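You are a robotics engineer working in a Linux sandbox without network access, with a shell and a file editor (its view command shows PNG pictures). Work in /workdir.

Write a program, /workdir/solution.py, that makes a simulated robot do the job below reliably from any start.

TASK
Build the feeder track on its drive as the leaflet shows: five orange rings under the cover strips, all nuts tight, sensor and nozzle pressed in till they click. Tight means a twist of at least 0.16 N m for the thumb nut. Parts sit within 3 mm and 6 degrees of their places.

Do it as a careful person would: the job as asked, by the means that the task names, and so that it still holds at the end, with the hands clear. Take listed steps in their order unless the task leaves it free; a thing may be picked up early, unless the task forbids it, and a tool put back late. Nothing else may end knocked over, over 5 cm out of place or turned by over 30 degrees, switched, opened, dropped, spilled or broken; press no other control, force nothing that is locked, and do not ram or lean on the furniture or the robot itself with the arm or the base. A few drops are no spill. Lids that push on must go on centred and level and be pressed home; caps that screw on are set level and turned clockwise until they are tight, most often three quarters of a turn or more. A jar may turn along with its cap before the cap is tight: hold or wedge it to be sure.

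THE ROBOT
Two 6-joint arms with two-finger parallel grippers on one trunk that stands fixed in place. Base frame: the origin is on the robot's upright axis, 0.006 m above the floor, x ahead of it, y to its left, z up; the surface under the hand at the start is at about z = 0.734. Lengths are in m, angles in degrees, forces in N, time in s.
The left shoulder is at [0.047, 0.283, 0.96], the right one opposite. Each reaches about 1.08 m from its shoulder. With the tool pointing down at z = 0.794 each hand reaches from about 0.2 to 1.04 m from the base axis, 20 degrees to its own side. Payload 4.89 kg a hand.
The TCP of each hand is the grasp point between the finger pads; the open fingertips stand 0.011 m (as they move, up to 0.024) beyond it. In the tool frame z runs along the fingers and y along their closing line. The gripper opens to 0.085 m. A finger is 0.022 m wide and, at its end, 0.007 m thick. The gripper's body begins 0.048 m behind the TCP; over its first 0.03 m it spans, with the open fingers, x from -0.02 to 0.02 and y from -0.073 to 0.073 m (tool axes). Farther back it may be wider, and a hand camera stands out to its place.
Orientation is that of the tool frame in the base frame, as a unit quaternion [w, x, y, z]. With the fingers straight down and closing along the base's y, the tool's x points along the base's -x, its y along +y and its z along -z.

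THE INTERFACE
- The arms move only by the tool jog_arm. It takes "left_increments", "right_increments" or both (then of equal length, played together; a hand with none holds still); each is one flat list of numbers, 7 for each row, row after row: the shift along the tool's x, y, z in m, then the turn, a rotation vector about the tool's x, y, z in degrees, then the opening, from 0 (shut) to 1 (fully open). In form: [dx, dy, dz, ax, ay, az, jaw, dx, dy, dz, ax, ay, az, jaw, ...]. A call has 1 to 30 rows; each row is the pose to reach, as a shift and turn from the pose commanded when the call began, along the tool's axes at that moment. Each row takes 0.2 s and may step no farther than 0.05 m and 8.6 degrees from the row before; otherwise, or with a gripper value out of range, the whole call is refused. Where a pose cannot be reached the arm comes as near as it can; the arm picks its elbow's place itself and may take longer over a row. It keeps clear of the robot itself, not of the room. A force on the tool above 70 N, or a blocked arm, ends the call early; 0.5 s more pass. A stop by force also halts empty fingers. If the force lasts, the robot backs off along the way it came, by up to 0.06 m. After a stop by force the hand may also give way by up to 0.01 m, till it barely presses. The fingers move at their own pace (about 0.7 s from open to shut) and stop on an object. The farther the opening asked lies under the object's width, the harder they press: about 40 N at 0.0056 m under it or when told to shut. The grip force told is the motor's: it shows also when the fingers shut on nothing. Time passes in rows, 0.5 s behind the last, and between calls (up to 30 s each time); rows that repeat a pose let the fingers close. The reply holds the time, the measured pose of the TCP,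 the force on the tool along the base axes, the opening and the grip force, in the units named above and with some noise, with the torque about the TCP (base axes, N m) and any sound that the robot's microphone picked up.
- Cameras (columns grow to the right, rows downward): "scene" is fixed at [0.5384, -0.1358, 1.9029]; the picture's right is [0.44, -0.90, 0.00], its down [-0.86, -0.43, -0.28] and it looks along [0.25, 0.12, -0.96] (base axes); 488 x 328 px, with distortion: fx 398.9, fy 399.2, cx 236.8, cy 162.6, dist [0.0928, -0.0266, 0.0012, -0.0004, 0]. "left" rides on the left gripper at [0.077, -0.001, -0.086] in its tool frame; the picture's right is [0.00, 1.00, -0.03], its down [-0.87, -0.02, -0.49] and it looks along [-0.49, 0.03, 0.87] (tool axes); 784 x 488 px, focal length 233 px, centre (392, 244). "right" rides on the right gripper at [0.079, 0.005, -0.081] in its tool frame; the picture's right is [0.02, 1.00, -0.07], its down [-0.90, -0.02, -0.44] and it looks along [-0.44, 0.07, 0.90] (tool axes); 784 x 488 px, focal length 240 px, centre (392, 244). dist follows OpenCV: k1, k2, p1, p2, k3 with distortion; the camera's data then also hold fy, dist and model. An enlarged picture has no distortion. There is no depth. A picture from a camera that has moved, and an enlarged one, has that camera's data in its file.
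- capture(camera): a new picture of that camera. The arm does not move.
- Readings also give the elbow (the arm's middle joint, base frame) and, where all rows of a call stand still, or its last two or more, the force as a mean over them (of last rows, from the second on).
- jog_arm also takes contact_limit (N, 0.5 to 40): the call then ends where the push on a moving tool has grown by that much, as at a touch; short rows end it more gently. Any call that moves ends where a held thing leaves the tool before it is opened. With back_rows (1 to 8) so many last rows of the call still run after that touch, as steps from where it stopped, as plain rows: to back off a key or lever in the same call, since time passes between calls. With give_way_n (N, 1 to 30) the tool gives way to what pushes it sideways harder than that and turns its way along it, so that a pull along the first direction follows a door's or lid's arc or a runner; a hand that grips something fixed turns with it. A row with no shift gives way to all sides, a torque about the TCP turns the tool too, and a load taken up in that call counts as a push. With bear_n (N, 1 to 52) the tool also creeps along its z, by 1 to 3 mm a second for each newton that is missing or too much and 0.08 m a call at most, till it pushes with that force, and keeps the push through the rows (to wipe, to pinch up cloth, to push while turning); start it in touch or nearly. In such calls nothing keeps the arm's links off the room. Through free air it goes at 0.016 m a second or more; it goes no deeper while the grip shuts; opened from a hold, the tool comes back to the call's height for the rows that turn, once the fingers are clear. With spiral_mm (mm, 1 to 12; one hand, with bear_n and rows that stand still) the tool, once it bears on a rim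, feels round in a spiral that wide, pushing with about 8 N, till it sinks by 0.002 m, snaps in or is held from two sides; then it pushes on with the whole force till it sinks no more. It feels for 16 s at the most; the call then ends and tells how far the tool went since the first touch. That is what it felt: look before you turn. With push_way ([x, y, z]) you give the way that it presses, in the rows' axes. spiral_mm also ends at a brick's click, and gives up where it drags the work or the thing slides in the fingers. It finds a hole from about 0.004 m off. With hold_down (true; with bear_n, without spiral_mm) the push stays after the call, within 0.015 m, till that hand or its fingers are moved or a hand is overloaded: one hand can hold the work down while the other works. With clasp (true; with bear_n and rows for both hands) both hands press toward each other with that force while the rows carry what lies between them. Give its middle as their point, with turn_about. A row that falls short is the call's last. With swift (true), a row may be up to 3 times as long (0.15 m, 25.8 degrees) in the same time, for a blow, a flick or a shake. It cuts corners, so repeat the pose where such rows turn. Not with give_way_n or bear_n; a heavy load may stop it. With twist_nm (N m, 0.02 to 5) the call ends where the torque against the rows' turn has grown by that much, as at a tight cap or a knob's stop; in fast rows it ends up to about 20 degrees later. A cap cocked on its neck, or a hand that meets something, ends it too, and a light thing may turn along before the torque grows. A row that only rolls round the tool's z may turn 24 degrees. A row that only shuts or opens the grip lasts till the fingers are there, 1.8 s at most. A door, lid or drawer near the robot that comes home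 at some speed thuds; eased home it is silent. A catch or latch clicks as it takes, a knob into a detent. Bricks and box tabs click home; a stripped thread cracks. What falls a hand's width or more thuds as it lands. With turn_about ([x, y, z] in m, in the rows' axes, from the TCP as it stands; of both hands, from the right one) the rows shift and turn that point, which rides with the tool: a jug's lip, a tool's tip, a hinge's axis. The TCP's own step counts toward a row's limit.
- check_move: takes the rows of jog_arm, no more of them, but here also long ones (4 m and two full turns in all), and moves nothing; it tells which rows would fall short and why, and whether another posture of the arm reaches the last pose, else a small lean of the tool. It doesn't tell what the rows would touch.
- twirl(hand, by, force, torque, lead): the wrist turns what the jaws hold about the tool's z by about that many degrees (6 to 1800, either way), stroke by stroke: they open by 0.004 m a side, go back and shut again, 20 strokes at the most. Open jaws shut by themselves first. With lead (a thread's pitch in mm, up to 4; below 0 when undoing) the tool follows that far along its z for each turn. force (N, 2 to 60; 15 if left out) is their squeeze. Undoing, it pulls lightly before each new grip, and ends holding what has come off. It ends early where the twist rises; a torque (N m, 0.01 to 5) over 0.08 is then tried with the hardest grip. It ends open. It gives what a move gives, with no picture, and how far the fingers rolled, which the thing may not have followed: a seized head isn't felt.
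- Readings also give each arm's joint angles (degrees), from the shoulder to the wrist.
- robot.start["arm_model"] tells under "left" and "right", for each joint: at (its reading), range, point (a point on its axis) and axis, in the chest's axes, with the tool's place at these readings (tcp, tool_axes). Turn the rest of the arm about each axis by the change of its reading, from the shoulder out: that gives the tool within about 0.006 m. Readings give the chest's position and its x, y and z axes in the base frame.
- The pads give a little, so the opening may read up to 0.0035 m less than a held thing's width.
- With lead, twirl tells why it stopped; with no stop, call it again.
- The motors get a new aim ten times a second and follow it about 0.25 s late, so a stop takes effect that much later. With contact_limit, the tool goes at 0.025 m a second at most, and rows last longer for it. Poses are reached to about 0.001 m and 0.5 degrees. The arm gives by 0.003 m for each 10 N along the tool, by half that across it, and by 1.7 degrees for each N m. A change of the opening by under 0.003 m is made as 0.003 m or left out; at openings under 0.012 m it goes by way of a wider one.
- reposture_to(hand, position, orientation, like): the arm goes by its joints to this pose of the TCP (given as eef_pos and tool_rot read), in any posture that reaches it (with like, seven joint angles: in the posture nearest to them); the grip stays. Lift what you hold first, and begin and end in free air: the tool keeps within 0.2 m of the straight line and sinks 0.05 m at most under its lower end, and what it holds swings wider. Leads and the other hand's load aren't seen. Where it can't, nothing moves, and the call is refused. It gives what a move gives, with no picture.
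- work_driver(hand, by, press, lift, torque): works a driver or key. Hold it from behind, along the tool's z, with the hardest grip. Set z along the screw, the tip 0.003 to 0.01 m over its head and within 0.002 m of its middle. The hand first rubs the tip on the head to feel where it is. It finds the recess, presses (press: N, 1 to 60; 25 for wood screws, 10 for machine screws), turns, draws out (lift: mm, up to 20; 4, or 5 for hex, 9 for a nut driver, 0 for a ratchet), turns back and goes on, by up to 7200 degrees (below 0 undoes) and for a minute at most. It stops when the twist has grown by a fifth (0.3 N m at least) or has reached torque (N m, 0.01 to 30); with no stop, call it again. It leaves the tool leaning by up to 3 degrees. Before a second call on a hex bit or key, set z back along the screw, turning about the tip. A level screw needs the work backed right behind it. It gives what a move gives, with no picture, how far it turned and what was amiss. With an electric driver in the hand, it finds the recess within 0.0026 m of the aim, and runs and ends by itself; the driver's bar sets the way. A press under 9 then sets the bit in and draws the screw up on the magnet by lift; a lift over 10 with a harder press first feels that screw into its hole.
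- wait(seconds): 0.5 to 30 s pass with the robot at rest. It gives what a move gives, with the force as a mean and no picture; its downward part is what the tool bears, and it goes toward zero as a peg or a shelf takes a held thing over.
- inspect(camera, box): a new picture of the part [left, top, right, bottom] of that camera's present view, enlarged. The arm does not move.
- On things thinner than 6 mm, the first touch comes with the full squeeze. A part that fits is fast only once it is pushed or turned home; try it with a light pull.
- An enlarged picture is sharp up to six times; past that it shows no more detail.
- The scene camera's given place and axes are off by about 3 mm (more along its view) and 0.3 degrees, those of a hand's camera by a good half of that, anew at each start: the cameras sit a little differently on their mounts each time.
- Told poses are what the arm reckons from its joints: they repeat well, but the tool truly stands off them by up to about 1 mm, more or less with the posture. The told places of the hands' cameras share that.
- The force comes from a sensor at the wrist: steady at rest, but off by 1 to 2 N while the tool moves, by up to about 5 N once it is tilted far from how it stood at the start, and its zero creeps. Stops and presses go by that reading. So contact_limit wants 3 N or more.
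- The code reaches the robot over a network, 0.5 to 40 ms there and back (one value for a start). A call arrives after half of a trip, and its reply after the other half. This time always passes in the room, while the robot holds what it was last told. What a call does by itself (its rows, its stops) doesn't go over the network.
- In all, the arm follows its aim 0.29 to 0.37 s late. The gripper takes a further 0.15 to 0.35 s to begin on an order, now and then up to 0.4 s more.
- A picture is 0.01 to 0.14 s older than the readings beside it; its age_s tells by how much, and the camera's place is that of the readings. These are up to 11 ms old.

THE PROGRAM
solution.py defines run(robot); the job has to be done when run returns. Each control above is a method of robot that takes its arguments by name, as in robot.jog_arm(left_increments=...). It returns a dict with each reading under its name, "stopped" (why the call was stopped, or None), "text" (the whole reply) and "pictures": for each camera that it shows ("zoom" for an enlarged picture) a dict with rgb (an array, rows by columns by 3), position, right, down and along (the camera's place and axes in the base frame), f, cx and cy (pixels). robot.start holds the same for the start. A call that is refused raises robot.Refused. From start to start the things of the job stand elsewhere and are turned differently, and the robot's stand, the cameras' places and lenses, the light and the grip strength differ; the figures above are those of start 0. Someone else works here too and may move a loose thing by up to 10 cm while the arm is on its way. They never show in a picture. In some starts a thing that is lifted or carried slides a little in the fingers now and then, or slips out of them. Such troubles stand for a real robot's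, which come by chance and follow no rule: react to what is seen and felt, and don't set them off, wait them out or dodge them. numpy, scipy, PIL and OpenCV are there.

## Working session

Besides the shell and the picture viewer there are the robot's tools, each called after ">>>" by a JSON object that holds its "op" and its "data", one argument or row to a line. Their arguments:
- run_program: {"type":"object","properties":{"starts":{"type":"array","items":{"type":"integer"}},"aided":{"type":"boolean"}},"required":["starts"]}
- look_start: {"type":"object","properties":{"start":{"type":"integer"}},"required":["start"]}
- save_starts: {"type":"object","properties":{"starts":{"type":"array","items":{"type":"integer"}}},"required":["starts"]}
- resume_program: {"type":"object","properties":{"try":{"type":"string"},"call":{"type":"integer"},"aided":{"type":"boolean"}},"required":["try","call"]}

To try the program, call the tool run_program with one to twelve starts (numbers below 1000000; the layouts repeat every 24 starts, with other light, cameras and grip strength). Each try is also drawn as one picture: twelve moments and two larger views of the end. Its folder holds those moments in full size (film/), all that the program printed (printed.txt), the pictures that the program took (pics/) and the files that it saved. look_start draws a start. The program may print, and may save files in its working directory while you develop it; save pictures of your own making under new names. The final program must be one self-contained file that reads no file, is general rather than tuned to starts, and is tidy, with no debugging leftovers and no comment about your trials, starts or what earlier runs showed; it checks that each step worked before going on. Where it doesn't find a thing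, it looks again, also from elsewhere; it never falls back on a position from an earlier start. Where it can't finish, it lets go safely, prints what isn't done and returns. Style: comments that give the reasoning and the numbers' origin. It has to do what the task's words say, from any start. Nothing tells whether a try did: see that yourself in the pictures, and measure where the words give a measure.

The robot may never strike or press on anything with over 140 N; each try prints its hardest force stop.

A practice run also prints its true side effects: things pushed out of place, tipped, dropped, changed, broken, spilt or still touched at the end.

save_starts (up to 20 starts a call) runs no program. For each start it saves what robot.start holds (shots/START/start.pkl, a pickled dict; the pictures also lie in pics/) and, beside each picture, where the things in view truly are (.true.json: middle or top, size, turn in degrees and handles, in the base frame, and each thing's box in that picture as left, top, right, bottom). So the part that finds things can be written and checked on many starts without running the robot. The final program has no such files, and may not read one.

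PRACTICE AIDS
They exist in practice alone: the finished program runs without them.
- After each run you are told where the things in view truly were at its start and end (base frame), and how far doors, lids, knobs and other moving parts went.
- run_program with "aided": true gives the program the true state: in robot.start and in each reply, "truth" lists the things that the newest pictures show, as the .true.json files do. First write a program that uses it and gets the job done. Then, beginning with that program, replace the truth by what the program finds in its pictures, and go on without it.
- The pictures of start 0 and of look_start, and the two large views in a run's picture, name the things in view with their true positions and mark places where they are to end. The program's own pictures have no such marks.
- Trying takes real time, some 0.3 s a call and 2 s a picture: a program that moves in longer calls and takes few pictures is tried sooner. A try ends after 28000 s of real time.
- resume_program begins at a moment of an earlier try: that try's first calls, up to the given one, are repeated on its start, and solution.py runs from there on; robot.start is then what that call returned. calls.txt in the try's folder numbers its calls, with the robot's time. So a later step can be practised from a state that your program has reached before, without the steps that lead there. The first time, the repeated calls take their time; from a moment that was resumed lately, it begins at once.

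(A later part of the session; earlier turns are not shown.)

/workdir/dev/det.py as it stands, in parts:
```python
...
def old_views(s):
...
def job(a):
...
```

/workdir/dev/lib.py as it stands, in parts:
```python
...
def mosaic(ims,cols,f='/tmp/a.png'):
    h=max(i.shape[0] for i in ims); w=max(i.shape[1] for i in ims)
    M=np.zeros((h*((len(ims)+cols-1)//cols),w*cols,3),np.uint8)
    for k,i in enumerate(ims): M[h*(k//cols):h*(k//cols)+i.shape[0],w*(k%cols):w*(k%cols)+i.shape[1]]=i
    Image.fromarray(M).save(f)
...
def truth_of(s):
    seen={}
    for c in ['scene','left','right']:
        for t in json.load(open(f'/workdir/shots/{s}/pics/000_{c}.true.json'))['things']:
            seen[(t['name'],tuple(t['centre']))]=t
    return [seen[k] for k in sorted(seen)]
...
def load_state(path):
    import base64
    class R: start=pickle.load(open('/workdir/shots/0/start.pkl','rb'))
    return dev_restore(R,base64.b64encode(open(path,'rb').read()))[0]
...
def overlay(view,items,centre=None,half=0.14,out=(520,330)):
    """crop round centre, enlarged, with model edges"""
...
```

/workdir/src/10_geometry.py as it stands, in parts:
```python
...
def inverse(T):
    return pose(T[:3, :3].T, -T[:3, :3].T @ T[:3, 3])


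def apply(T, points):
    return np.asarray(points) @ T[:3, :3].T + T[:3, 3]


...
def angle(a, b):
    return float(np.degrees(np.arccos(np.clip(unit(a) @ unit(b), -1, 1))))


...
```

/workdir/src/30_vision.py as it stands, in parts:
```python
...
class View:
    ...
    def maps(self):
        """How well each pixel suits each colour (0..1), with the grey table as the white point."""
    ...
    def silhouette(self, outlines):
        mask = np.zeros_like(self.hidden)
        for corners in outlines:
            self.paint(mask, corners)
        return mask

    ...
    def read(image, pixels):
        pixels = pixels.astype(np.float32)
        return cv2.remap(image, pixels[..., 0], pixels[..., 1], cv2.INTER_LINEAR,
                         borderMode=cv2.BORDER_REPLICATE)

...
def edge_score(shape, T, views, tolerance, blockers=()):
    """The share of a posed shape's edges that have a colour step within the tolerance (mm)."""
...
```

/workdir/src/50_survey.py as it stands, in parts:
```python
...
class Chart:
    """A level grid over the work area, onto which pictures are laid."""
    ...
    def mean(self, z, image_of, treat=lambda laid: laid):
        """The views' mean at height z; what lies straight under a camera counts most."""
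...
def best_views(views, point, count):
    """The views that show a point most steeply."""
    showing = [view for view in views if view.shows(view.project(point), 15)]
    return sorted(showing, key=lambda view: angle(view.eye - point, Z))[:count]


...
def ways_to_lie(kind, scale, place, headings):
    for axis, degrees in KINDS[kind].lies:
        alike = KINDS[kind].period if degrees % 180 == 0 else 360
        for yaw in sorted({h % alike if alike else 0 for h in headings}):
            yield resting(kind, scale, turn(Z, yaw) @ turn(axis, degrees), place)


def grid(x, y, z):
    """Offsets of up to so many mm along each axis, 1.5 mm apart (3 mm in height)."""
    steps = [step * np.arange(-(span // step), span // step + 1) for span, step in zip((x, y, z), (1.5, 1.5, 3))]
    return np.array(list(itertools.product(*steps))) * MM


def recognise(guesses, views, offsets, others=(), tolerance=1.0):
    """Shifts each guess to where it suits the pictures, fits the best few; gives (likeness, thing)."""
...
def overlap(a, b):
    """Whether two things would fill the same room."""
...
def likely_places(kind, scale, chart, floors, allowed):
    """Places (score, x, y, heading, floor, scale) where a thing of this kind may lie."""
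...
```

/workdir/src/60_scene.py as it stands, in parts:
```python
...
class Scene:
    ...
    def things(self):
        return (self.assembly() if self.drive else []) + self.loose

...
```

```bash
cd /workdir && cat dev/devhooks.py dev/lib.py dev/det.py dev/plans.py; ls runs data
```

```text
import os, pickle, time
np.set_printoptions(precision=4, suppress=True, linewidth=200)
_T0 = time.time()
DEV = {"calls": 0, "truth": None, "n": 0}
def _f(x):
    if isinstance(x, (float, np.floating)): return round(float(x), 4)
    if isinstance(x, (list, tuple)): return [_f(y) for y in x]
    return x
def mmd(T): return f"{np.round(T[:3, 3] * 1000, 2)}{np.round(rotation_vector(T), 2)}"
def log(*a):
    a = [_f(x) for x in a]
    with open("log.txt", "a") as f:
        print(f"[{DEV['calls']} {time.time() - _T0:.0f}s]", *a, file=f)
class Spy:
    def __init__(s, r): s.r = r; s.start = r.start; s.Refused = r.Refused
    def __getattr__(s, name):
        def call(**kw):
            DEV["calls"] += 1
            out = getattr(s.r, name)(**kw)
            if out.get("truth") and out.get("pictures"): DEV["truth"] = out["truth"]
            if name != "inspect":
                with open("replies.txt", "a") as f:
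                    print(DEV["calls"], name, {k: v for k, v in kw.items() if "increments" not in k}, "|", "; ".join(l for l in out["text"].split("\n") if not any(w in l[:22] for w in ("chest", "elbow", "joint angles", ("right_" if "left_increments" in kw or kw.get("hand") == "left" else "left_")))), file=f)
            return out
        return call
def dev_survey(scene, ch):
    pickle.dump([(dict(rgb=v.rgb, f=v.f, cx=v.centre[0] + .5, cy=v.centre[1] + .5), v.camera, v.tool, v.hand.side, v.hand.grey) for v in ch.views], open("views.pkl", "wb"))
    im = np.stack([ch.mean(scene.table + 0.01, lambda v: np.ascontiguousarray(v.rgb[..., c])).real for c in range(3)], -1).astype(np.uint8)
    for t in scene.things() + [scene.leaflet]:
        for so in t.shape.solids[:3]:
            cv2.polylines(im, [cv2.convexHull(np.int32((apply(t.T, so.corners)[:, :2] - ch.low) / ch.cell + .5))], True, (255, 0, 255), 1)
    cv2.polylines(im, [np.int32((apply(scene.table_edge, [[-.7, 0, 0], [.7, 0, 0]])[:, :2] - ch.low) / ch.cell)], False, (0, 255, 0), 1)
    cv2.imwrite("map.png", np.ascontiguousarray(im.transpose(1, 0, 2)[::-1, ::-1, ::-1][40:-40, 60:-60]))
def dev_pic(name, views, items):
    """items: (shape, T) or functions of the view giving that"""
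    ims = []
    for v in views:
        im = v.rgb.copy()
        for n, it in enumerate(items):
            sh, T = it(v) if callable(it) else it
            for u in edges_in(v, sh, T)[1]:
                cv2.circle(im, (int(u[0] * 16), int(u[1] * 16)), 20, [(255, 0, 255), (0, 255, 0), (0, 255, 255)][n % 3], -1, cv2.LINE_AA, 4)
        ims.append(im)
    cv2.imwrite(f"d{DEV['calls']:04d}_{name}.jpg", np.hstack(ims)[..., ::-1])
_KN = {'track bed': 'bed', 'guide rail': 'rail', 'cover strip': 'strip', 'stop block': 'stop', 'air block': 'air', 'trial ring': 'ring', 'queue sensor': 'sensor', 'blast nozzle': 'nozzle', 'thumb nut': 'nut'}
def dev_err(thing):
    tr = DEV["truth"]
    if not tr: return ""
    tr = tr["things"] if isinstance(tr, dict) else tr
    d = [(thing.middle - np.array(t["centre"]), t) for t in tr if _KN.get(t["name"]) == thing.kind]
    if not d: return "(no truth)"
    e, t = min(d, key=lambda a: np.linalg.norm(a[0]))
    return f"err {np.round(e * 1000, 1)} tilt {t.get('tilt')}" if np.linalg.norm(e) < 0.03 else "(far)"

def dev_save(job, n):
    """state before step n, for resume_program"""
    st = dict(n=n, cluttered=np.packbits(job.cluttered[1]), table=job.table, edge=job.table_edge, drive=(job.drive.kind, job.drive.scale, job.drive.T), leaflet=job.leaflet.T,
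              loose=[(t.kind, t.scale, t.T) for t in job.loose], built=[(t.kind, t.scale, t.T) for t in job.built],
              hands=[(h.told_mount, h.mount, h.grey, {k: h.lens[k] for k in ("f", "cx", "cy")}, h in job.busy) for h in job.hands])
    pickle.dump(st, open(f"state_{n:02d}.pkl", "wb"))
    log("=== step", n, STEPS[n].name if n < len(STEPS) else "end", "resume at call", DEV["calls"])
def dev_restore(robot, blob):
    import base64
    st = pickle.loads(base64.b64decode(blob)); job = Builder.__new__(Builder); job.robot = robot; job.hands = []; job.busy = set()
    for side, (told, mount, grey, lens, busy) in zip(("left", "right"), st["hands"]):
        h = Hand.__new__(Hand); h.robot, h.side = robot, side; h.note(robot.start); h.aim, h.jaw = h.pose, min(h.opening, FULL_OPENING)
        h.told_mount, h.mount, h.grey, h.load, h.lens = told, mount, grey, None, dict(lens, rgb=np.zeros((488, 784, 3))); job.hands.append(h)
        if busy: job.busy.add(h)
    job.table, job.table_edge, job.drive, job.leaflet = st["table"], st["edge"], Thing(*st["drive"]), Thing("leaflet", 1, st["leaflet"])
    job.failures = []; ch = Chart([]); sh = ch.cells.shape[:2]
    job.cluttered = ch, (np.unpackbits(st["cluttered"])[:sh[0] * sh[1]].reshape(sh) > 0 if "cluttered" in st else (apply(inverse(job.table_edge), ch.points(0))[..., 1] < 0.02) | (abs(ch.cells[..., 1]) > 0.5))
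    for h in job.hands: h.dropped = None
    job.loose, job.built = [Thing(*a) for a in st["loose"]], [Thing(*a) for a in st["built"]]
    return job, st["n"]
import os; os.environ["OMP_NUM_THREADS"]=os.environ["OPENBLAS_NUM_THREADS"]="1"
import glob,pickle,json,sys,os,time
for f in sorted(glob.glob('/workdir/src/*.py')): exec(compile(open(f).read(),f,'exec'))
exec(open('/workdir/dev/devhooks.py').read())
LOG=[]
def log(*a): LOG.append(' '.join(str(_f(x)) for x in a))
from PIL import Image
def campose(p):
    R=np.array([p['right'],p['down'],p['along']]).T; u,_,v=np.linalg.svd(R); return pose(u@v,p['position'])
def toolpose(d,side):
    q=d[side+'_tool_rot']; return pose(Rotation.from_quat([*q[1:],q[0]]).as_matrix(),d[side+'_eef_pos'])
def mosaic(ims,cols,f='/tmp/a.png'):
    h=max(i.shape[0] for i in ims); w=max(i.shape[1] for i in ims)
    M=np.zeros((h*((len(ims)+cols-1)//cols),w*cols,3),np.uint8)
    for k,i in enumerate(ims): M[h*(k//cols):h*(k//cols)+i.shape[0],w*(k%cols):w*(k%cols)+i.shape[1]]=i
    Image.fromarray(M).save(f)
def dots(im,px,col=(255,0,255),r=1):
    for u in px: cv2.circle(im,(int(round(u[0]*16)),int(round(u[1]*16))),int(r*16),col,-1,cv2.LINE_AA,4)
    return im
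def truth_of(s):
    seen={}
    for c in ['scene','left','right']:
        for t in json.load(open(f'/workdir/shots/{s}/pics/000_{c}.true.json'))['things']:
            seen[(t['name'],tuple(t['centre']))]=t
    return [seen[k] for k in sorted(seen)]
class FH:
    def __init__(s,side,grey=None): s.side=side; s.grey=grey; s.opening=0.085
def load_views(run):
    H={}
    return [View(p,c,t,H.setdefault(side,FH(side,g))) for p,c,t,side,g in pickle.load(open(f'/workdir/runs/{run}/views.pkl','rb'))]
def load_state(path):
    import base64
    class R: start=pickle.load(open('/workdir/shots/0/start.pkl','rb'))
    return dev_restore(R,base64.b64encode(open(path,'rb').read()))[0]
KN={'track bed':'bed','guide rail':'rail','cover strip':'strip','stop block':'stop','air block':'air','trial ring':'ring','queue sensor':'sensor','blast nozzle':'nozzle','thumb nut':'nut'}
def true_things(s):
    tr=truth_of(s); S=[t for t in tr if t['name']=='track bed'][0]['size'][0]/0.23; out=[]
    for t in tr:
        k=KN[t['name']]; sh=kit_shape(k,S)
        out.append((k,sh,shift(t['centre'])@turn(Z,t['yaw'])@turn(X,t['tilt'] if t['tilt']>20 else 0)@shift(-sh.middle),t))
    return S,out
def overlay(view,items,centre=None,half=0.14,out=(520,330)):
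    """crop round centre, enlarged, with model edges"""
    if centre is None: lo=np.zeros(2); k=out[0]/784
    else:
        c=view.project(np.asarray(centre)); r=half/view.pixel_size(np.asarray(centre)); k=out[0]/(2*r); lo=c-np.array(out)/2/k
    im=cv2.warpAffine(view.rgb,np.array([[k,0,-lo[0]*k],[0,k,-lo[1]*k]]),out,flags=cv2.INTER_CUBIC)
    for n,(sh,T) in enumerate(items):
        dots(im,(edges_in(view,sh,T)[1]-lo)*k,[(255,0,255),(0,255,0),(0,255,255),(255,255,0)][n%4],0.7)
    return im
def pmap(job,args):
    from multiprocessing import Pool
    cv2.setNumThreads(1)
    with Pool(2) as p:
        for l in p.imap(job,args): yield l
ALL=[s+k for s in range(12) for k in (0,24)]
exec(open('/workdir/dev/lib.py').read())
def old_views(s):
    st,out=pickle.load(open(f'/workdir/data/survey_{s}.pkl','rb')); V=[]
    for side in ('left','right'):
        M=inverse(toolpose(st,side))@campose(st['pictures'][side]); h=FH(side)
        Mt=true_mount([o[2] for o in out if o[:2]==('finger',side)],M)
        for n,sd,p in out:
            if sd==side and n=='survey':
                tool=campose(p)@inverse(M); V.append(View(p,tool@Mt,tool,h))
                if h.grey is None: h.grey=np.median(V[-1].rgb[::4,::4],axis=(0,1))
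    return V
class Off(Scene):
    def __init__(s,views): s.views=views; s.hands=list({v.hand for v in views}); s.table=.75; s.loose=[]; s.built=[]; s.drive=s.leaflet=None; s.phantoms=[]; s.failures=[]
    def park(s,h): pass
    def overview(s,p,*a): v,s.views=s.views,[]; return v
def job(a):
    LOG.clear(); t0=time.time(); os.makedirs(f'/tmp/det/{a}',exist_ok=True); os.chdir(f'/tmp/det/{a}')
    s=int(a.split('start')[-1]); sc=Off(load_views(a) if 'start' in a else old_views(s)); sc.survey()
    pickle.dump(dict(n=0,cluttered=np.packbits(sc.cluttered[1]),table=sc.table,edge=sc.table_edge,drive=('drive',sc.scale,sc.drive.T),leaflet=sc.leaflet.T,loose=[(t.kind,t.scale,t.T) for t in sc.loose],built=[],hands=pickle.load(open('/workdir/runs/010_start1/state_00.pkl','rb'))['hands']),open(f'/workdir/data/state_{a}.pkl','wb'))
    bad=[]
    if os.path.exists(f'/workdir/shots/{s}'):
      for t in truth_of(s):
        if t['name'] in KN:
            d=min([(np.linalg.norm(x.middle-t['centre']),angle(x.T[:3,2],Z)) for x in sc.loose if x.kind==KN[t['name']]],default=(9,0))
            if d[0]>0.005 or abs(d[1]-t['tilt'])>15: bad.append(f"{KN[t['name']]}:{d[0]*1000:.0f}mm/{d[1]:.0f}")
    return f'{a} {time.time()-t0:.0f}s '+' '.join(l[6:].replace(' ','').replace('0.','.') for l in LOG if l.startswith('found'))+' BAD '+str(bad)
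if __name__=='__main__':
    for l in pmap(job,sys.argv[1:]): print(l,flush=True)
exec(open('/workdir/dev/lib.py').read())
class FH:
    def __init__(s,side): s.side=side
def job(s):
    table,front,L=pickle.load(open(f'data/things_{s}.pkl','rb')); th=[Thing(*a) for a in L]
    sc=Scene.__new__(Scene); sc.table=table; sc.drive=th[0]; sc.leaflet=th[-1] if s!=27 else None; sc.loose=th[2:-1]; sc.built=[]; H=[FH('left'),FH('right')]
    txt=f'{s}:'; t0=time.time()
    for st in STEPS:
        c=[t for t in sc.loose if t.kind==st.kind]; G=shift(np.array(st.place)*sc.scale*MM)@turn(Z,st.yaw)
        if c:
            part=c[0]
            if part.kind=='ring' and part.T[2,2]<0: part.T=part.T@about(part.shape.middle,turn(X,180))
            p=plan_grip(part,twins(st.kind,sc.drive.T@G),H,Room(sc,part),True) if st.kind!='ring' else plan_grip(part,twins(st.kind,raised(sc.drive.T@G,0.0095)),H,Room(sc,part),True,sc.drive.T[:3,1])
            txt+=f' {st.kind[:3]}:'+(f'{p.hand.side[0]}{angle(p.take[:3,2],-Z):.0f}/{angle(p.give[:3,2],-Z):.0f}' if p else 'NONE')
            sc.loose.remove(part)
        sc.built.append(Thing(st.kind,sc.scale,G))
    return txt+f' {time.time()-t0:.0f}s'
for l in pmap(job,range(24,36)): print(l,flush=True)
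data:
state_24.pkl
state_25.pkl
state_26.pkl
state_27.pkl
state_28.pkl
state_29.pkl
state_30.pkl
state_31.pkl
state_32.pkl
state_33.pkl
state_34.pkl
state_35.pkl
survey_0.pkl
survey_1.pkl
survey_10.pkl
survey_11.pkl
survey_2.pkl
survey_24.pkl
survey_25.pkl
survey_26.pkl
survey_27.pkl
survey_28.pkl
survey_29.pkl
survey_3.pkl
survey_30.pkl
survey_31.pkl
survey_32.pkl
survey_33.pkl
survey_34.pkl
survey_35.pkl
survey_4.pkl
survey_5.pkl
survey_6.pkl
survey_7.pkl
survey_8.pkl
survey_9.pkl
things_24.pkl
things_25.pkl
things_26.pkl
things_27.pkl
things_28.pkl
things_29.pkl
things_30.pkl
things_31.pkl
things_32.pkl
things_33.pkl
things_34.pkl
things_35.pkl

runs:
002_start0
003_start0
005_start0
006_start0
007_start0
007_start1
007_start10
007_start11
007_start2
007_start3
007_start4
007_start5
007_start6
007_start7
007_start8
007_start9
008_start24
008_start25
008_start26
008_start27
008_start28
008_start29
008_start30
008_start31
008_start32
008_start33
008_start34
008_start35
009_start3
009_start8
010_start1
011_start1
012_start1
013_start1
014_start1
015_start1
016_start1
017_start1
018_start1
019_start1
020_start1
```

View /workdir/runs/010_start1/map.png

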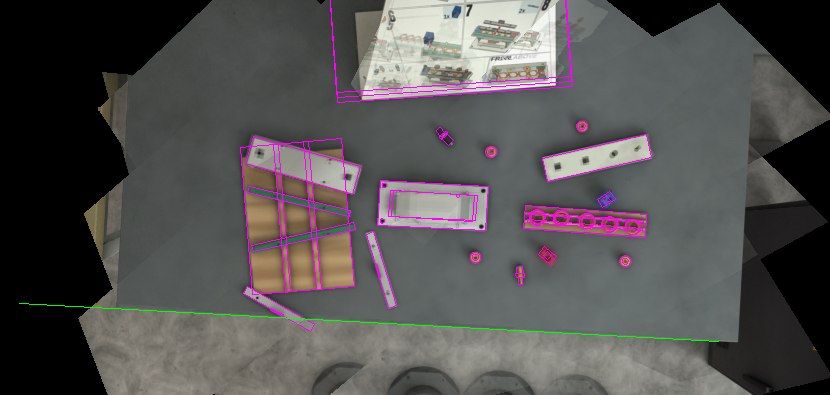

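```bash
cd /workdir && ls runs/020_start1 | head -40; cat runs/010_start1/log.txt | head -60; nproc; cat dev/mont.py
```

```text
calls.txt
d0364_exam.jpg
d0366_hover.jpg
d0374_guide.jpg
d0376_load.jpg
d0422_seated.jpg
d0426_exam.jpg
d0429_hover.jpg
d0437_guide.jpg
d0439_load.jpg
d0482_seated.jpg
d0487_exam.jpg
d0489_hover.jpg
d0497_guide.jpg
d0499_load.jpg
d0542_seated.jpg
d0548_exam.jpg
d0550_hover.jpg
d0558_guide.jpg
d0560_load.jpg
d0604_seated.jpg
d0610_exam.jpg
d0612_hover.jpg
d0620_guide.jpg
d0622_load.jpg
d0646_seated.jpg
d0650_exam.jpg
d0653_hover.jpg
d0662_guide.jpg
d0664_load.jpg
d0684_seated.jpg
film
film.png
log.txt
pics
printed.txt
replies.txt
solution.py
state_12.pkl
state_13.pkl
[17 22s] drive 0.87 0.9682 [ 0.8071 -0.037   0.8102]
[50 63s] found big rack [0.59]
[50 66s] found ring rack [0.75]
[50 69s] found bed [0.97]
[50 71s] found holder [0.97]
[50 73s] found rail [0.95, 0.89]
[50 76s] found strip [0.88, 0.85]
[50 78s] found stop [0.92]
[50 80s] found air [0.9]
[50 81s] found ring [0.94, 0.94, 0.94, 0.94, 0.94]
[50 85s] found nut [0.94, 0.94, 0.94, 0.93]
[50 88s] found nozzle [0.72]
[50 90s] found sensor [0.78]
[60 111s] drive 0.9675 [806.76 -37.03 810.11][ -0.    -0.   -93.16] 0.7346
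[60 111s] === step 0 bed resume at call 60
[65 117s] examine bed 0.9545 [1.81 0.85 0.45][ 0.59  0.2  -0.06] err [0.3 0.7 1.1] tilt 0
[65 117s] plan left 0.1228 0.0019 86.8412
[67 120s] hover 0.8215 [-0.08 -0.03  0.15][-0.15  0.1  -0.01] err [0.3 0.6 1.2] tilt 0 tilt 0.1846
[70 122s]   home [-0.47  0.07 -0.56][-0.03  0.11 -0.2 ]
[71 122s]   home [ 0.41 -0.5   0.44][-0.03  0.11  0.37]
[72 123s]   home [-0.07  1.1  -0.66][-0.03  0.11 -0.2 ]
[73 123s]   home [ 0.1  -0.51  0.54][-0.03  0.11 -0.2 ]
[74 124s]   home [ 0.15 -0.32  0.24][ 0.06 -0.4   0.21]
[75 124s]   home [-0.44  0.16 -0.16][0.29 0.06 0.21]
[77 127s] gripped 0.0571 0.0571 [0.7 0.5 1.2] [-0.03  0.15  0.04][-0.21 -0.03 -0.2 ]
[82 135s] guide 0.6582 [ 0.14  0.17 -0.54][-0.    0.   -0.04]
[84 137s] load 0.8805 [-0.38  0.05  0.52] [0.2904 0.176  0.1844] err [-0.   0.2  1.1] tilt 0
[84 137s]   home [-0.42  0.07 -1.64][ 0.29  0.01 -0.01]
[85 138s]   home [-0.43 -0.14  0.06][ 0.29  0.01 -0.01]
[86 139s]   home [0.7  0.41 0.06][-0.2   0.19 -0.01]
[87 140s]   home [-0.34 -0.34 -0.44][-0.2   0.19 -0.01]
[88 141s]   home [-0.15 -0.55  0.56][ 0.2  -0.07 -0.01]
[89 141s]   home [0.01 0.54 0.26][ 0.2  -0.07 -0.01]
[91 145s] lowered False [-0.04  0.26  0.95] [-0.3  1.1 -1.7] [-0.25 -0.03 -0.01]
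[95 147s] === step 1 far rail resume at call 95
[99 151s] examine rail 0.9026 [ 0.51  0.79 -0.39][-1.05 -0.3  -0.03] err [-0.   0.3 -0.5] tilt 0
[99 151s] plan left 0.4049 0.0019 86.8412
[101 154s] hover 0.723 [-0.01 -0.06  0.02][-0.24 -0.01 -0.01] err [-0.   0.3 -0.5] tilt 0 tilt 0.6408
[104 156s]   home [-0.25  0.51 -0.55][0.22 0.07 0.11]
[105 156s]   home [ 0.13 -0.92  0.43][-0.15  0.36  0.11]
[106 157s]   home [-0.23  0.61 -0.45][ 0.   -0.39 -0.38]
[107 157s]   home [0.8  0.16 0.24][0.22 0.07 0.11]
[108 158s]   home [-0.73 -0.21  0.44][-0.15  0.36  0.11]
[109 158s]   home [ 0.51 -0.18 -0.76][ 0.   -0.4   0.11]
[111 160s] gripped 0.0124 0.0124 [-0.2  0.8  1.2] [-0.51  0.26  0.15][-0.1   0.11 -0.21]
[116 167s] guide 0.5569 [-0.34  0.12 -0.12][-0.    0.   -0.11]
[118 169s] load 0.7818 [0.24 0.08 0.06] [ 0.0317 -0.7014  0.0509] err [0.1 0.3 0. ] tilt 1
[118 169s]   home [ 1.16  0.07 -1.68][ 0.11 -0.95 -0.14]
[119 170s]   home [0.05 0.43 0.2 ][ 0.13  0.02 -0.14]
[120 171s]   home [-0.31 -0.65  0.3 ][-0.35  0.2   0.27]
[121 171s]   home [ 0.25  0.22 -0.4 ][-0.03  0.03 -0.14]
[122 172s]   home [ 0.25  0.22 -0.4 ][-0.03  0.03 -0.14]
[123 173s]   home [-0.   -0.47  0.9 ][-0.03  0.03  0.35]
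[125 175s] lowered False [-0.47  0.04 17.27] [ 2.5 -0.7  0.3] [-0.1  -0.01 -0.1 ]
2
import sys, numpy as np
from PIL import Image
# mont.py out cols scale files...
out,cols,sc=sys.argv[1],int(sys.argv[2]),float(sys.argv[3])
ims=[Image.open(f).convert('RGB') for f in sys.argv[4:]]
ims=[i.resize((int(i.width*sc),int(i.height*sc)),Image.LANCZOS) if sc!=1 else i for i in ims]
w=max(i.width for i in ims);h=max(i.height for i in ims)
rows=(len(ims)+cols-1)//cols
M=Image.new('RGB',(w*cols,h*rows))
from PIL import ImageDraw
import os
for k,i in enumerate(ims):
    M.paste(i,(w*(k%cols),h*(k//cols)))
    ImageDraw.Draw(M).text((w*(k%cols)+2,h*(k//cols)+2),os.path.basename(sys.argv[4+k])[:-4],fill=(255,255,0))
M.save(out)
```

```bash
cd /workdir && for d in runs/007_* runs/008_*; do echo $d $(stat -c %y $d/solution.py | cut -c12-19) $(stat -c %y $d/film.png | cut -c12-19) $(wc -l < $d/calls.txt); done; tail -5 runs/020_start1/replies.txt | cut -c1-600; grep -n "press\|touch\|seated\|lowered" runs/020_start1/log.txt | cut -c1-200 | tail -30
```

```text
runs/007_start0 14:04:19 00:00:00 46
runs/007_start1 14:03:32 00:00:00 46
runs/007_start10 14:03:58 00:00:00 46
runs/007_start11 14:03:41 00:00:00 46
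runs/007_start2 14:03:36 00:00:00 46
runs/007_start3 14:04:14 00:00:00 46
runs/007_start4 14:04:12 00:00:00 46
runs/007_start5 14:03:46 00:00:00 46
runs/007_start6 14:03:32 00:00:00 46
runs/007_start7 14:03:26 00:00:00 46
runs/007_start8 14:04:02 00:00:00 46
runs/007_start9 14:03:50 00:00:00 46
runs/008_start24 14:10:47 00:00:00 39
runs/008_start25 14:11:01 00:00:00 39
runs/008_start26 14:10:41 00:00:00 39
runs/008_start27 14:10:45 00:00:00 39
runs/008_start28 14:11:20 00:00:00 39
runs/008_start29 14:11:17 00:00:00 39
runs/008_start30 14:11:19 00:00:00 39
runs/008_start31 14:10:58 00:00:00 39
runs/008_start32 14:10:58 00:00:00 39
runs/008_start33 14:11:05 00:00:00 39
runs/008_start34 14:10:39 00:00:00 39
runs/008_start35 14:11:15 00:00:00 39
679 jog_arm {'bear_n': 30, 'push_way': [np.float64(0.003977462379002198), np.float64(0.00041173731159520235), np.float64(0.999992005100746)]} | time: 1420.3; right_eef_pos: [0.8018, -0.1285, 0.8906]; right_tool_rot: [0.003, -0.103, 0.995, -0.001]; right_contact_force: [-5.7, -1.4, 30.0]; right_mean force: [-5.37, -1.6, 28.78]; right_moment: [-0.07, 0.1, -0.02]; right_grip_width: 0.0; right_finger_force: 30.3; right joints allow a turn about the tool's z of: [170.0, -170.0]
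680 jog_arm {'bear_n': 40, 'push_way': [np.float64(0.005760290372999789), np.float64(0.002606321528935366), np.float64(0.9999800128717107)]} | time: 1422.5; right_eef_pos: [0.8018, -0.1285, 0.8905]; right_tool_rot: [0.004, -0.103, 0.995, 0.0]; right_contact_force: [-7.6, -2.4, 39.3]; right_mean force: [-7.48, -2.31, 38.52]; right_moment: [-0.03, 0.16, -0.03]; right_grip_width: 0.0; right_finger_force: 29.8; right joints allow a turn about the tool's z of: [170.0, -170.0]
681 jog_arm {'bear_n': 50, 'push_way': [np.float64(0.007954829360915404), np.float64(0.0008234647479138558), np.float64(0.9999680207864886)]} | time: 1424.8; right_eef_pos: [0.8018, -0.1285, 0.8905]; right_tool_rot: [0.005, -0.102, 0.995, 0.0]; right_contact_force: [-10.2, -3.3, 50.3]; right_mean force: [-9.91, -3.12, 48.95]; right_moment: [-0.05, 0.23, -0.03]; right_grip_width: 0.0; right_finger_force: 29.9; right joints allow a turn about the tool's z of: [170.0, -170.0]
682 jog_arm {} | time: 1426.2; right_eef_pos: [0.8016, -0.1284, 0.8937]; right_tool_rot: [-0.001, -0.102, 0.995, -0.001]; right_contact_force: [-0.2, 0.2, -0.7]; right_moment: [0.01, -0.05, -0.02]; right_grip_width: 0.0; right_finger_force: 31.7; right joints allow a turn about the tool's z of: [170.0, -170.0]
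683 jog_arm {} | time: 1428.1; right_eef_pos: [0.8018, -0.1286, 0.9283]; right_tool_rot: [-0.001, -0.102, 0.995, -0.001]; right_contact_force: [0.1, 0.0, -1.3]; right_moment: [0.02, 0.0, -0.02]; right_grip_width: 0.0; right_finger_force: 31.4; right joints allow a turn about the tool's z of: [170.0, -170.0]
10:[380 178s] lowered 0.0048 [-0.44  0.14  4.8 ] [ 0.6  0.5 -0.3] [-0.08 -0.04 -0.02]
21:[422 290s] seated 0.8038 [-0.21  0.54  0.03][-0.  0. -0.] err [-0.1 -0.3  1. ] tilt 0
31:[443 314s] lowered 0.0054 [0.1  0.1  5.42] [0.6 1.8 1.3] [-0.24  0.01  0.05]
42:[482 422s] seated 0.7919 [0.44 0.13 0.03][ 0.  0. -0.] (far)
52:[503 448s] lowered 0.0048 [-0.2   0.31  4.81] [ 0.3 -0.4  1. ] [ 0.13 -0.04 -0.01]
63:[542 554s] seated 0.8095 [-0.1   0.6   0.03][-0.  0. -0.] err [0.3 0.3 0.7] tilt 0
73:[565 581s] lowered 0.0054 [-0.17  0.17  5.39] [0.4 0.3 0.6] [ 0.01  0.   -0.01]
84:[604 693s] seated 0.8046 [-0.53  0.11  0.04][-0.  0. -0.] (far)
96:[629 780s] lowered 0.0054 [-0.09  0.43  5.42] [ 1.1  0.3 -0.4] [0.18 0.   0.02]
97:[638 799s] touch [ 0.4128 -0.29    5.2019]
98:[639 809s] press 10 [0.7128 0.41   4.8019] [-0.8 -0.2  9.7] 0.0  ['stopped', 'text', 'time', 'chest position', 'chest axes', 'truth', 'pictures']
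99:[640 821s] press 20 [ 0.2128 -0.09    3.2019] [-0.5 -0.8 19.7] 0.0  ['stopped', 'text', 'time', 'chest position', 'chest axes', 'truth', 'pictures']
100:[641 834s] press 30 [ 0.1128 -0.19   -0.9981] [-2.8 -1.8 30.1] 0.0  heard: snap ['stopped', 'text', 'time', 'chest position', 'chest axes', 'heard', 'truth', 'pictures']
101:[642 847s] press 40 [ 0.1128 -0.09   -1.0981] [-4.2 -2.3 40.3] 0.0  ['stopped', 'text', 'time', 'chest position', 'chest axes', 'truth', 'pictures']
102:[643 859s] press 50 [ 0.0128 -0.09   -1.1981] [-4.9 -3.2 50.3] 0.0  ['stopped', 'text', 'time', 'chest position', 'chest axes', 'truth', 'pictures']
103:[646 870s] seated 0.488 [ 0.04 -0.79  0.02][-0.  0.  0.] err [-0.2  0.3  0.5] tilt 0
115:[669 922s] lowered 0.0013 [0.05 0.31 1.34] [ 0.2 -0.1  0.8] [0.13 0.03 0.  ]
116:[676 934s] touch [-0.1373 -0.0664  0.87  ]
117:[677 945s] press 10 [0.0627 0.0336 0.67  ] [-1.1  0.2  9.2] 0.0  ['stopped', 'text', 'time', 'chest position', 'chest axes', 'truth', 'pictures']
118:[678 956s] press 20 [ 0.1627 -0.3664 -0.53  ] [-3.2 -0.9 19.1] 0.0  heard: snap ['stopped', 'text', 'time', 'chest position', 'chest axes', 'heard', 'truth', 'pictures']
119:[679 966s] press 30 [ 0.1627 -0.4664 -0.53  ] [-5.7 -1.4 30. ] 0.0  ['stopped', 'text', 'time', 'chest position', 'chest axes', 'truth', 'pictures']
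120:[680 976s] press 40 [ 0.1627 -0.4664 -0.63  ] [-7.6 -2.4 39.3] 0.0  ['stopped', 'text', 'time', 'chest position', 'chest axes', 'truth', 'pictures']
121:[681 985s] press 50 [ 0.1627 -0.4664 -0.63  ] [-10.2  -3.3  50.3] 0.0  ['stopped', 'text', 'time', 'chest position', 'chest axes', 'truth', 'pictures']
122:[684 991s] seated 0.7686 [-0.6  -0.11  0.02][-0.  0. -0.] err [0.2 0.  0.2] tilt 0
```

View /workdir/runs/020_start1/film.png

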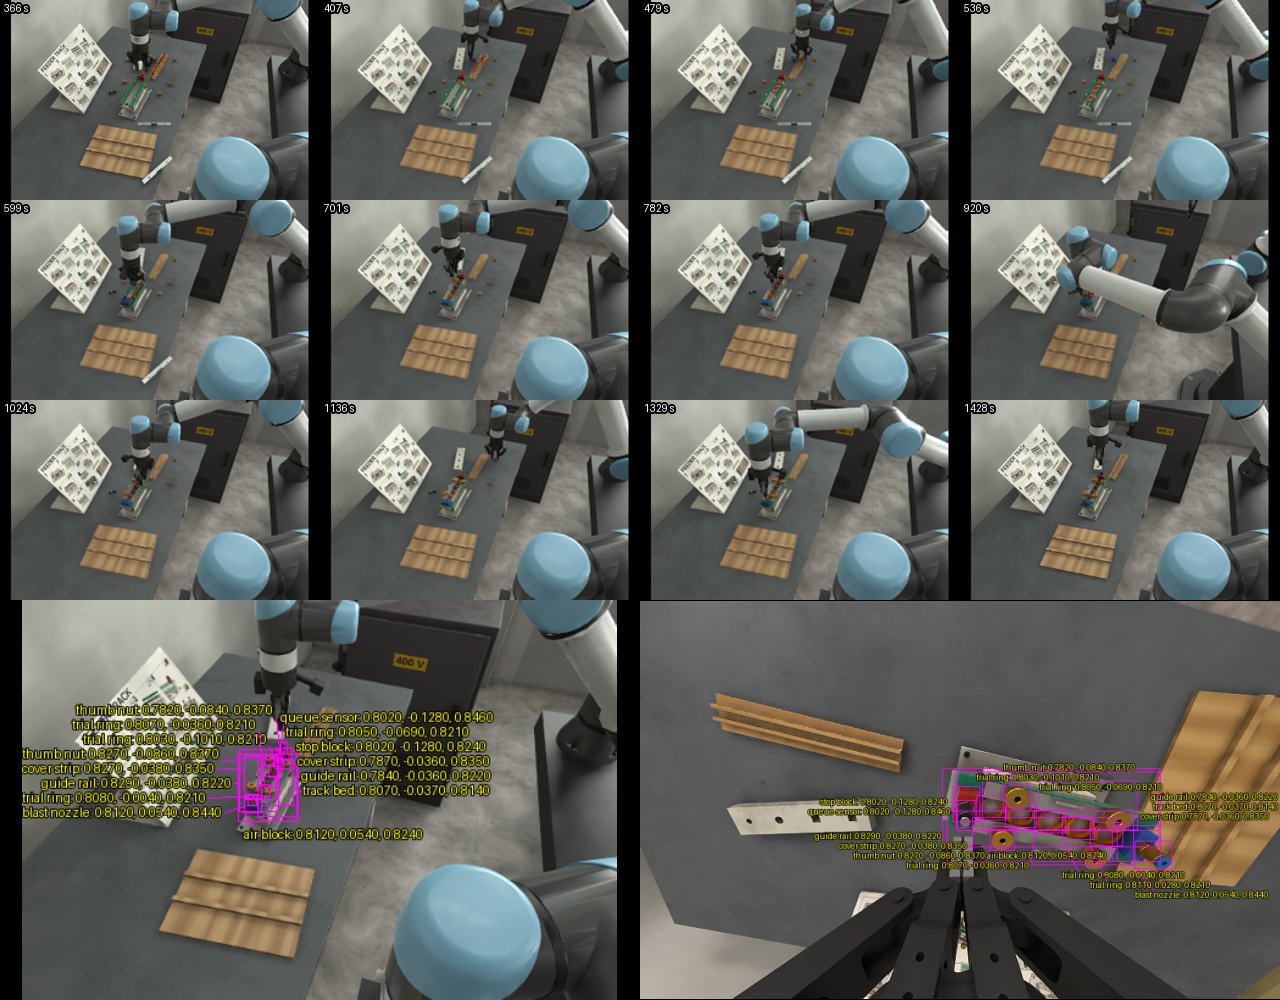

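```bash
cd /workdir && cat > /tmp/s1.py <<'EOF'
__name__='x'
exec(open('/workdir/dev/det.py').read())
ims=[]
for s in (26,27,33,24):
    V=old_views(s); job=load_state(f'/workdir/data/state_{s}.pkl')
    t=[t for t in truth_of(s) if t['name']=='queue sensor'][0]; c=np.array(t['centre'])
    near=best_views(V,c,3)
    sc,th=recognise(ways_to_lie('sensor',job.scale,[c[0],c[1],job.table+0.002],range(0,360,15)),near,grid(12,12,6))
    sh=[v.maps['dark'][v.silhouette(th.outlines)>v.hidden].mean() for v in near]
    print(s,c,sc,edge_score(th.shape,th.T,near,1),sh,np.round((th.middle-c)*1000,1),V[0].hand.grey,[round(angle(v.eye-c,Z)) for v in near])
    for v in near: ims.append(overlay(v,[],c,0.05,(260,180)))
mosaic(ims,3)
EOF
python3 /tmp/s1.py
```

```text
26 [ 0.761 -0.466  0.74 ] 0.8273470977947133 0.8273470977947133 [np.float32(0.6342531), np.float32(0.6146074), np.float32(0.55814147)] [-0.  -0.1 -1.2] [127. 119. 105.] [16, 25, 32]
27 [ 0.636 -0.364  0.754] 0.6280319736115065 0.6280319736115065 [np.float32(0.61818373), np.float32(0.6488452)] [ 1.3 -0.6 -0.1] [134. 130. 118.] [15, 19]
33 [ 0.678 -0.169  0.744] 0.7214139464253809 0.7214139464253809 [np.float32(0.57747006), np.float32(0.62799597), np.float32(0.6646998)] [-0.7  1.3 -0.3] [100. 108. 105.] [14, 19, 38]
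24 [ 0.79  -0.458  0.741] 0.7584958874680113 0.7584958874680113 [np.float32(0.72270733), np.float32(0.7046573), np.float32(0.5864822)] [ 0.4 -0.1 -0.2] [144. 138. 130.] [21, 21, 33]
```

View /tmp/a.png

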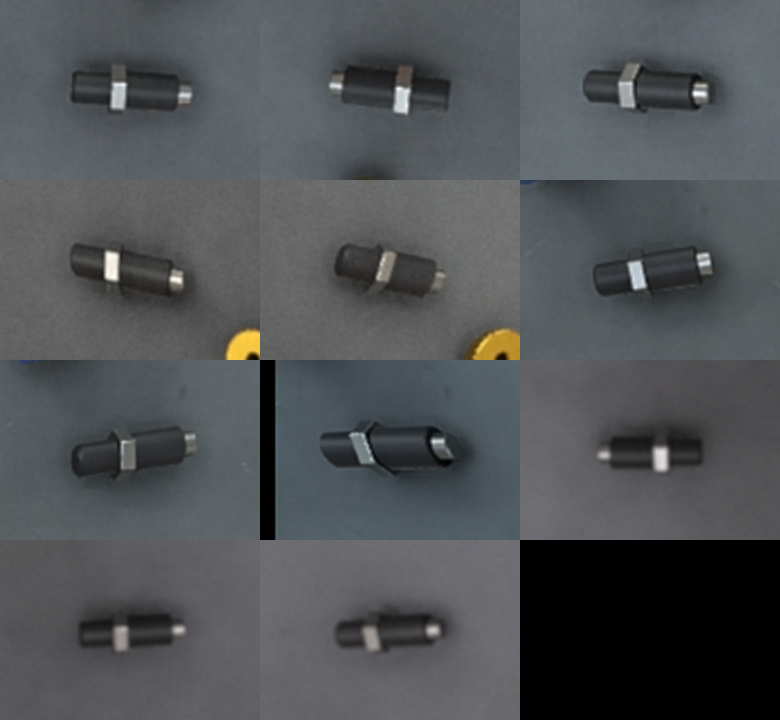

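```bash
cd /workdir && cat > /tmp/s2.py <<'EOF'
__name__='x'
exec(open('/workdir/dev/det.py').read())
def allowed_of(self,chart):
    points = chart.points(self.table)
    x, y, _ = np.moveaxis(apply(inverse(self.leaflet.T), points), -1, 0)
    allowed = ((y < 0) | (abs(x) > 0.24)) & (apply(inverse(self.table_edge), points)[..., 1] > -0.06)
    return allowed & (abs(apply(inverse(self.drive.T), points)[..., 0]) < 0.64)
for s,kind,name in ((26,'sensor','queue sensor'),(27,'sensor','queue sensor'),(33,'sensor','queue sensor'),(32,'strip','cover strip')):
    V=old_views(s); job=load_state(f'/workdir/data/state_{s}.pkl'); ch=Chart(V)
    tr=[t for t in truth_of(s) if t['name']==name]; print(s,[(t['centre'],t['tilt'],t['yaw']) for t in tr])
    for p in likely_places(kind,job.scale,ch,job.table+np.array([.002,.012]),allowed_of(job,ch)):
        print('   ',np.round(p[:5],3),round(min(np.linalg.norm(np.array(t['centre'][:2])-p[1:3]) for t in tr)*1000),'edge',round(apply(inverse(job.table_edge),[p[1],p[2],0])[1],3))
EOF
python3 /tmp/s2.py
```

```text
26 [([0.761, -0.466, 0.74], 94, 176.0)]
    [ 0.538  0.936 -0.64   0.     0.736] 247 edge 0.287
    [0.469 0.824 0.182 0.    0.746] 651 edge 0.243
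    [ 0.413  0.75  -0.656  0.     0.736] 190 edge 0.101
    [ 0.411  0.898 -0.644  0.     0.736] 225 edge 0.249
    [ 0.399  0.798 -0.652  0.     0.736] 190 edge 0.149
    [ 0.395  0.886 -0.644  0.     0.736] 218 edge 0.237
    [ 0.39   0.726 -0.658  0.     0.736] 195 edge 0.077
    [ 0.388  0.922 -0.642  0.     0.736] 239 edge 0.273
    [ 0.381  0.76  -0.482  0.     0.736] 16 edge 0.125
    [ 0.377  0.676 -0.662  0.     0.736] 214 edge 0.026
    [ 0.375  0.702 -0.66   0.     0.736] 203 edge 0.052
27 [([0.636, -0.364, 0.754], 94, 171.0)]
    [ 0.436  0.636 -0.38   0.     0.748] 16 edge 0.069
    [ 0.369  0.64  -0.358  0.     0.758] 7 edge 0.067
    [ 0.287  0.776 -0.812  0.     0.758] 469 edge 0.304
    [ 0.286  0.77  -0.824  0.     0.748] 479 edge 0.301
    [ 0.284  0.842 -0.316  0.     0.748] 212 edge 0.254
    [0.279 1.002 0.164 0.    0.758] 642 edge 0.3
    [ 0.278  0.75  -0.808  0.     0.758] 458 edge 0.278
    [ 0.277  0.904 -0.218  0.     0.758] 305 edge 0.292
    [ 0.266  0.75  -0.822  0.     0.758] 472 edge 0.281
    [0.247 0.988 0.192 0.    0.758] 658 edge 0.279
    [0.245 1.022 0.188 0.    0.758] 674 edge 0.313
33 [([0.678, -0.169, 0.744], 94, -175.0)]
    [ 0.52   0.528 -0.5    0.     0.752] 363 edge -0.032
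    [ 0.5    0.726 -0.65   0.     0.742] 483 edge 0.181
    [ 0.478  0.868 -0.664  0.     0.742] 530 edge 0.323
    [ 0.441  0.68  -0.184  0.     0.742] 15 edge 0.085
    [ 0.407  0.712 -0.648  0.     0.742] 480 edge 0.167
    [ 0.406  0.694 -0.646  0.     0.742] 477 edge 0.149
    [ 0.399  0.676 -0.644  0.     0.742] 475 edge 0.13
    [ 0.398  0.62  -0.638  0.     0.742] 473 edge 0.074
    [ 0.397  0.656 -0.642  0.     0.742] 474 edge 0.11
    [ 0.397  0.638 -0.64   0.     0.742] 473 edge 0.092
    [ 0.387  0.602 -0.636  0.     0.742] 473 edge 0.056
32 [([0.532, 0.551, 0.743], 0, -82.0), ([0.714, 0.389, 0.736], 133, 18.0)]
    [  0.033   0.747   0.289 104.      0.736] 105 edge 0.203
    [  0.021   0.763   0.292 106.      0.736] 109 edge 0.219
    [  0.019   0.762   0.229 104.      0.736] 167 edge 0.203
    [  0.016   0.737   0.312 104.      0.746] 80 edge 0.199
    [ 0.014  0.715  0.381 18.     0.746] 8 edge 0.194
    [  0.009   0.85    0.657 102.      0.736] 301 edge 0.393
    [  0.005   0.78    0.234 110.      0.736] 169 edge 0.221
    [ 0.004  0.749  0.709 12.     0.736] 269 edge 0.308
    [  0.004   0.782   0.26  112.      0.736] 145 edge 0.229
    [ 0.003  0.792  0.238 96.     0.736] 170 edge 0.234
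    [  0.021   0.744   0.283 104.      0.736] 110 edge 0.199
    [ 0.019  0.717  0.382 18.     0.736] 8 edge 0.196
    [  0.015   0.737   0.312 104.      0.736] 80 edge 0.199
    [  0.011   0.769   0.291 104.      0.746] 112 edge 0.224
    [  0.01    0.776   0.263 106.      0.746] 140 edge 0.224
    [ 0.029  0.988 -0.014 94.     0.736] 487 edge 0.362
    [  0.027   0.848   0.648 102.      0.736] 291 edge 0.388
    [ 0.026  0.982  0.043 98.     0.736] 438 edge 0.37
    [  0.026   0.862   0.581 102.      0.736] 242 edge 0.385
    [  0.025   0.771   0.262 106.      0.746] 139 edge 0.219
```

```bash
cd /workdir && cat > /tmp/s3.py <<'EOF'
__name__='x'
exec(open('/workdir/dev/det.py').read())
s=32; V=old_views(s); job=load_state(f'/workdir/data/state_{s}.pkl'); ims=[]
for place in ([.715,.381,.746],[.717,.382,.736]):
    place=np.array(place); near=best_views(V,place,3)
    sc,th=recognise(ways_to_lie('strip',job.scale,place,[18,198]),near,grid(3,3,6))
    print(sc,edge_score(th.shape,th.T,near,1),angle(th.T[:3,2],Z),th.middle,[(t.kind,overlap(th,t)) for t in job.things() if overlap(th,t)])
    ims+=[overlay(v,[(th.shape,th.T)],place,0.11,(400,330)) for v in near]
mosaic(ims,3)
EOF
python3 /tmp/s3.py
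```

```text
0.5833238116217695 0.5833238116217695 0.4470895993613572 [0.7162 0.3826 0.7502] [('strip', np.True_)]
0.8323097259868496 0.8323097259868496 133.82804686597618 [0.7147 0.3882 0.7357] [('strip', np.True_)]
```

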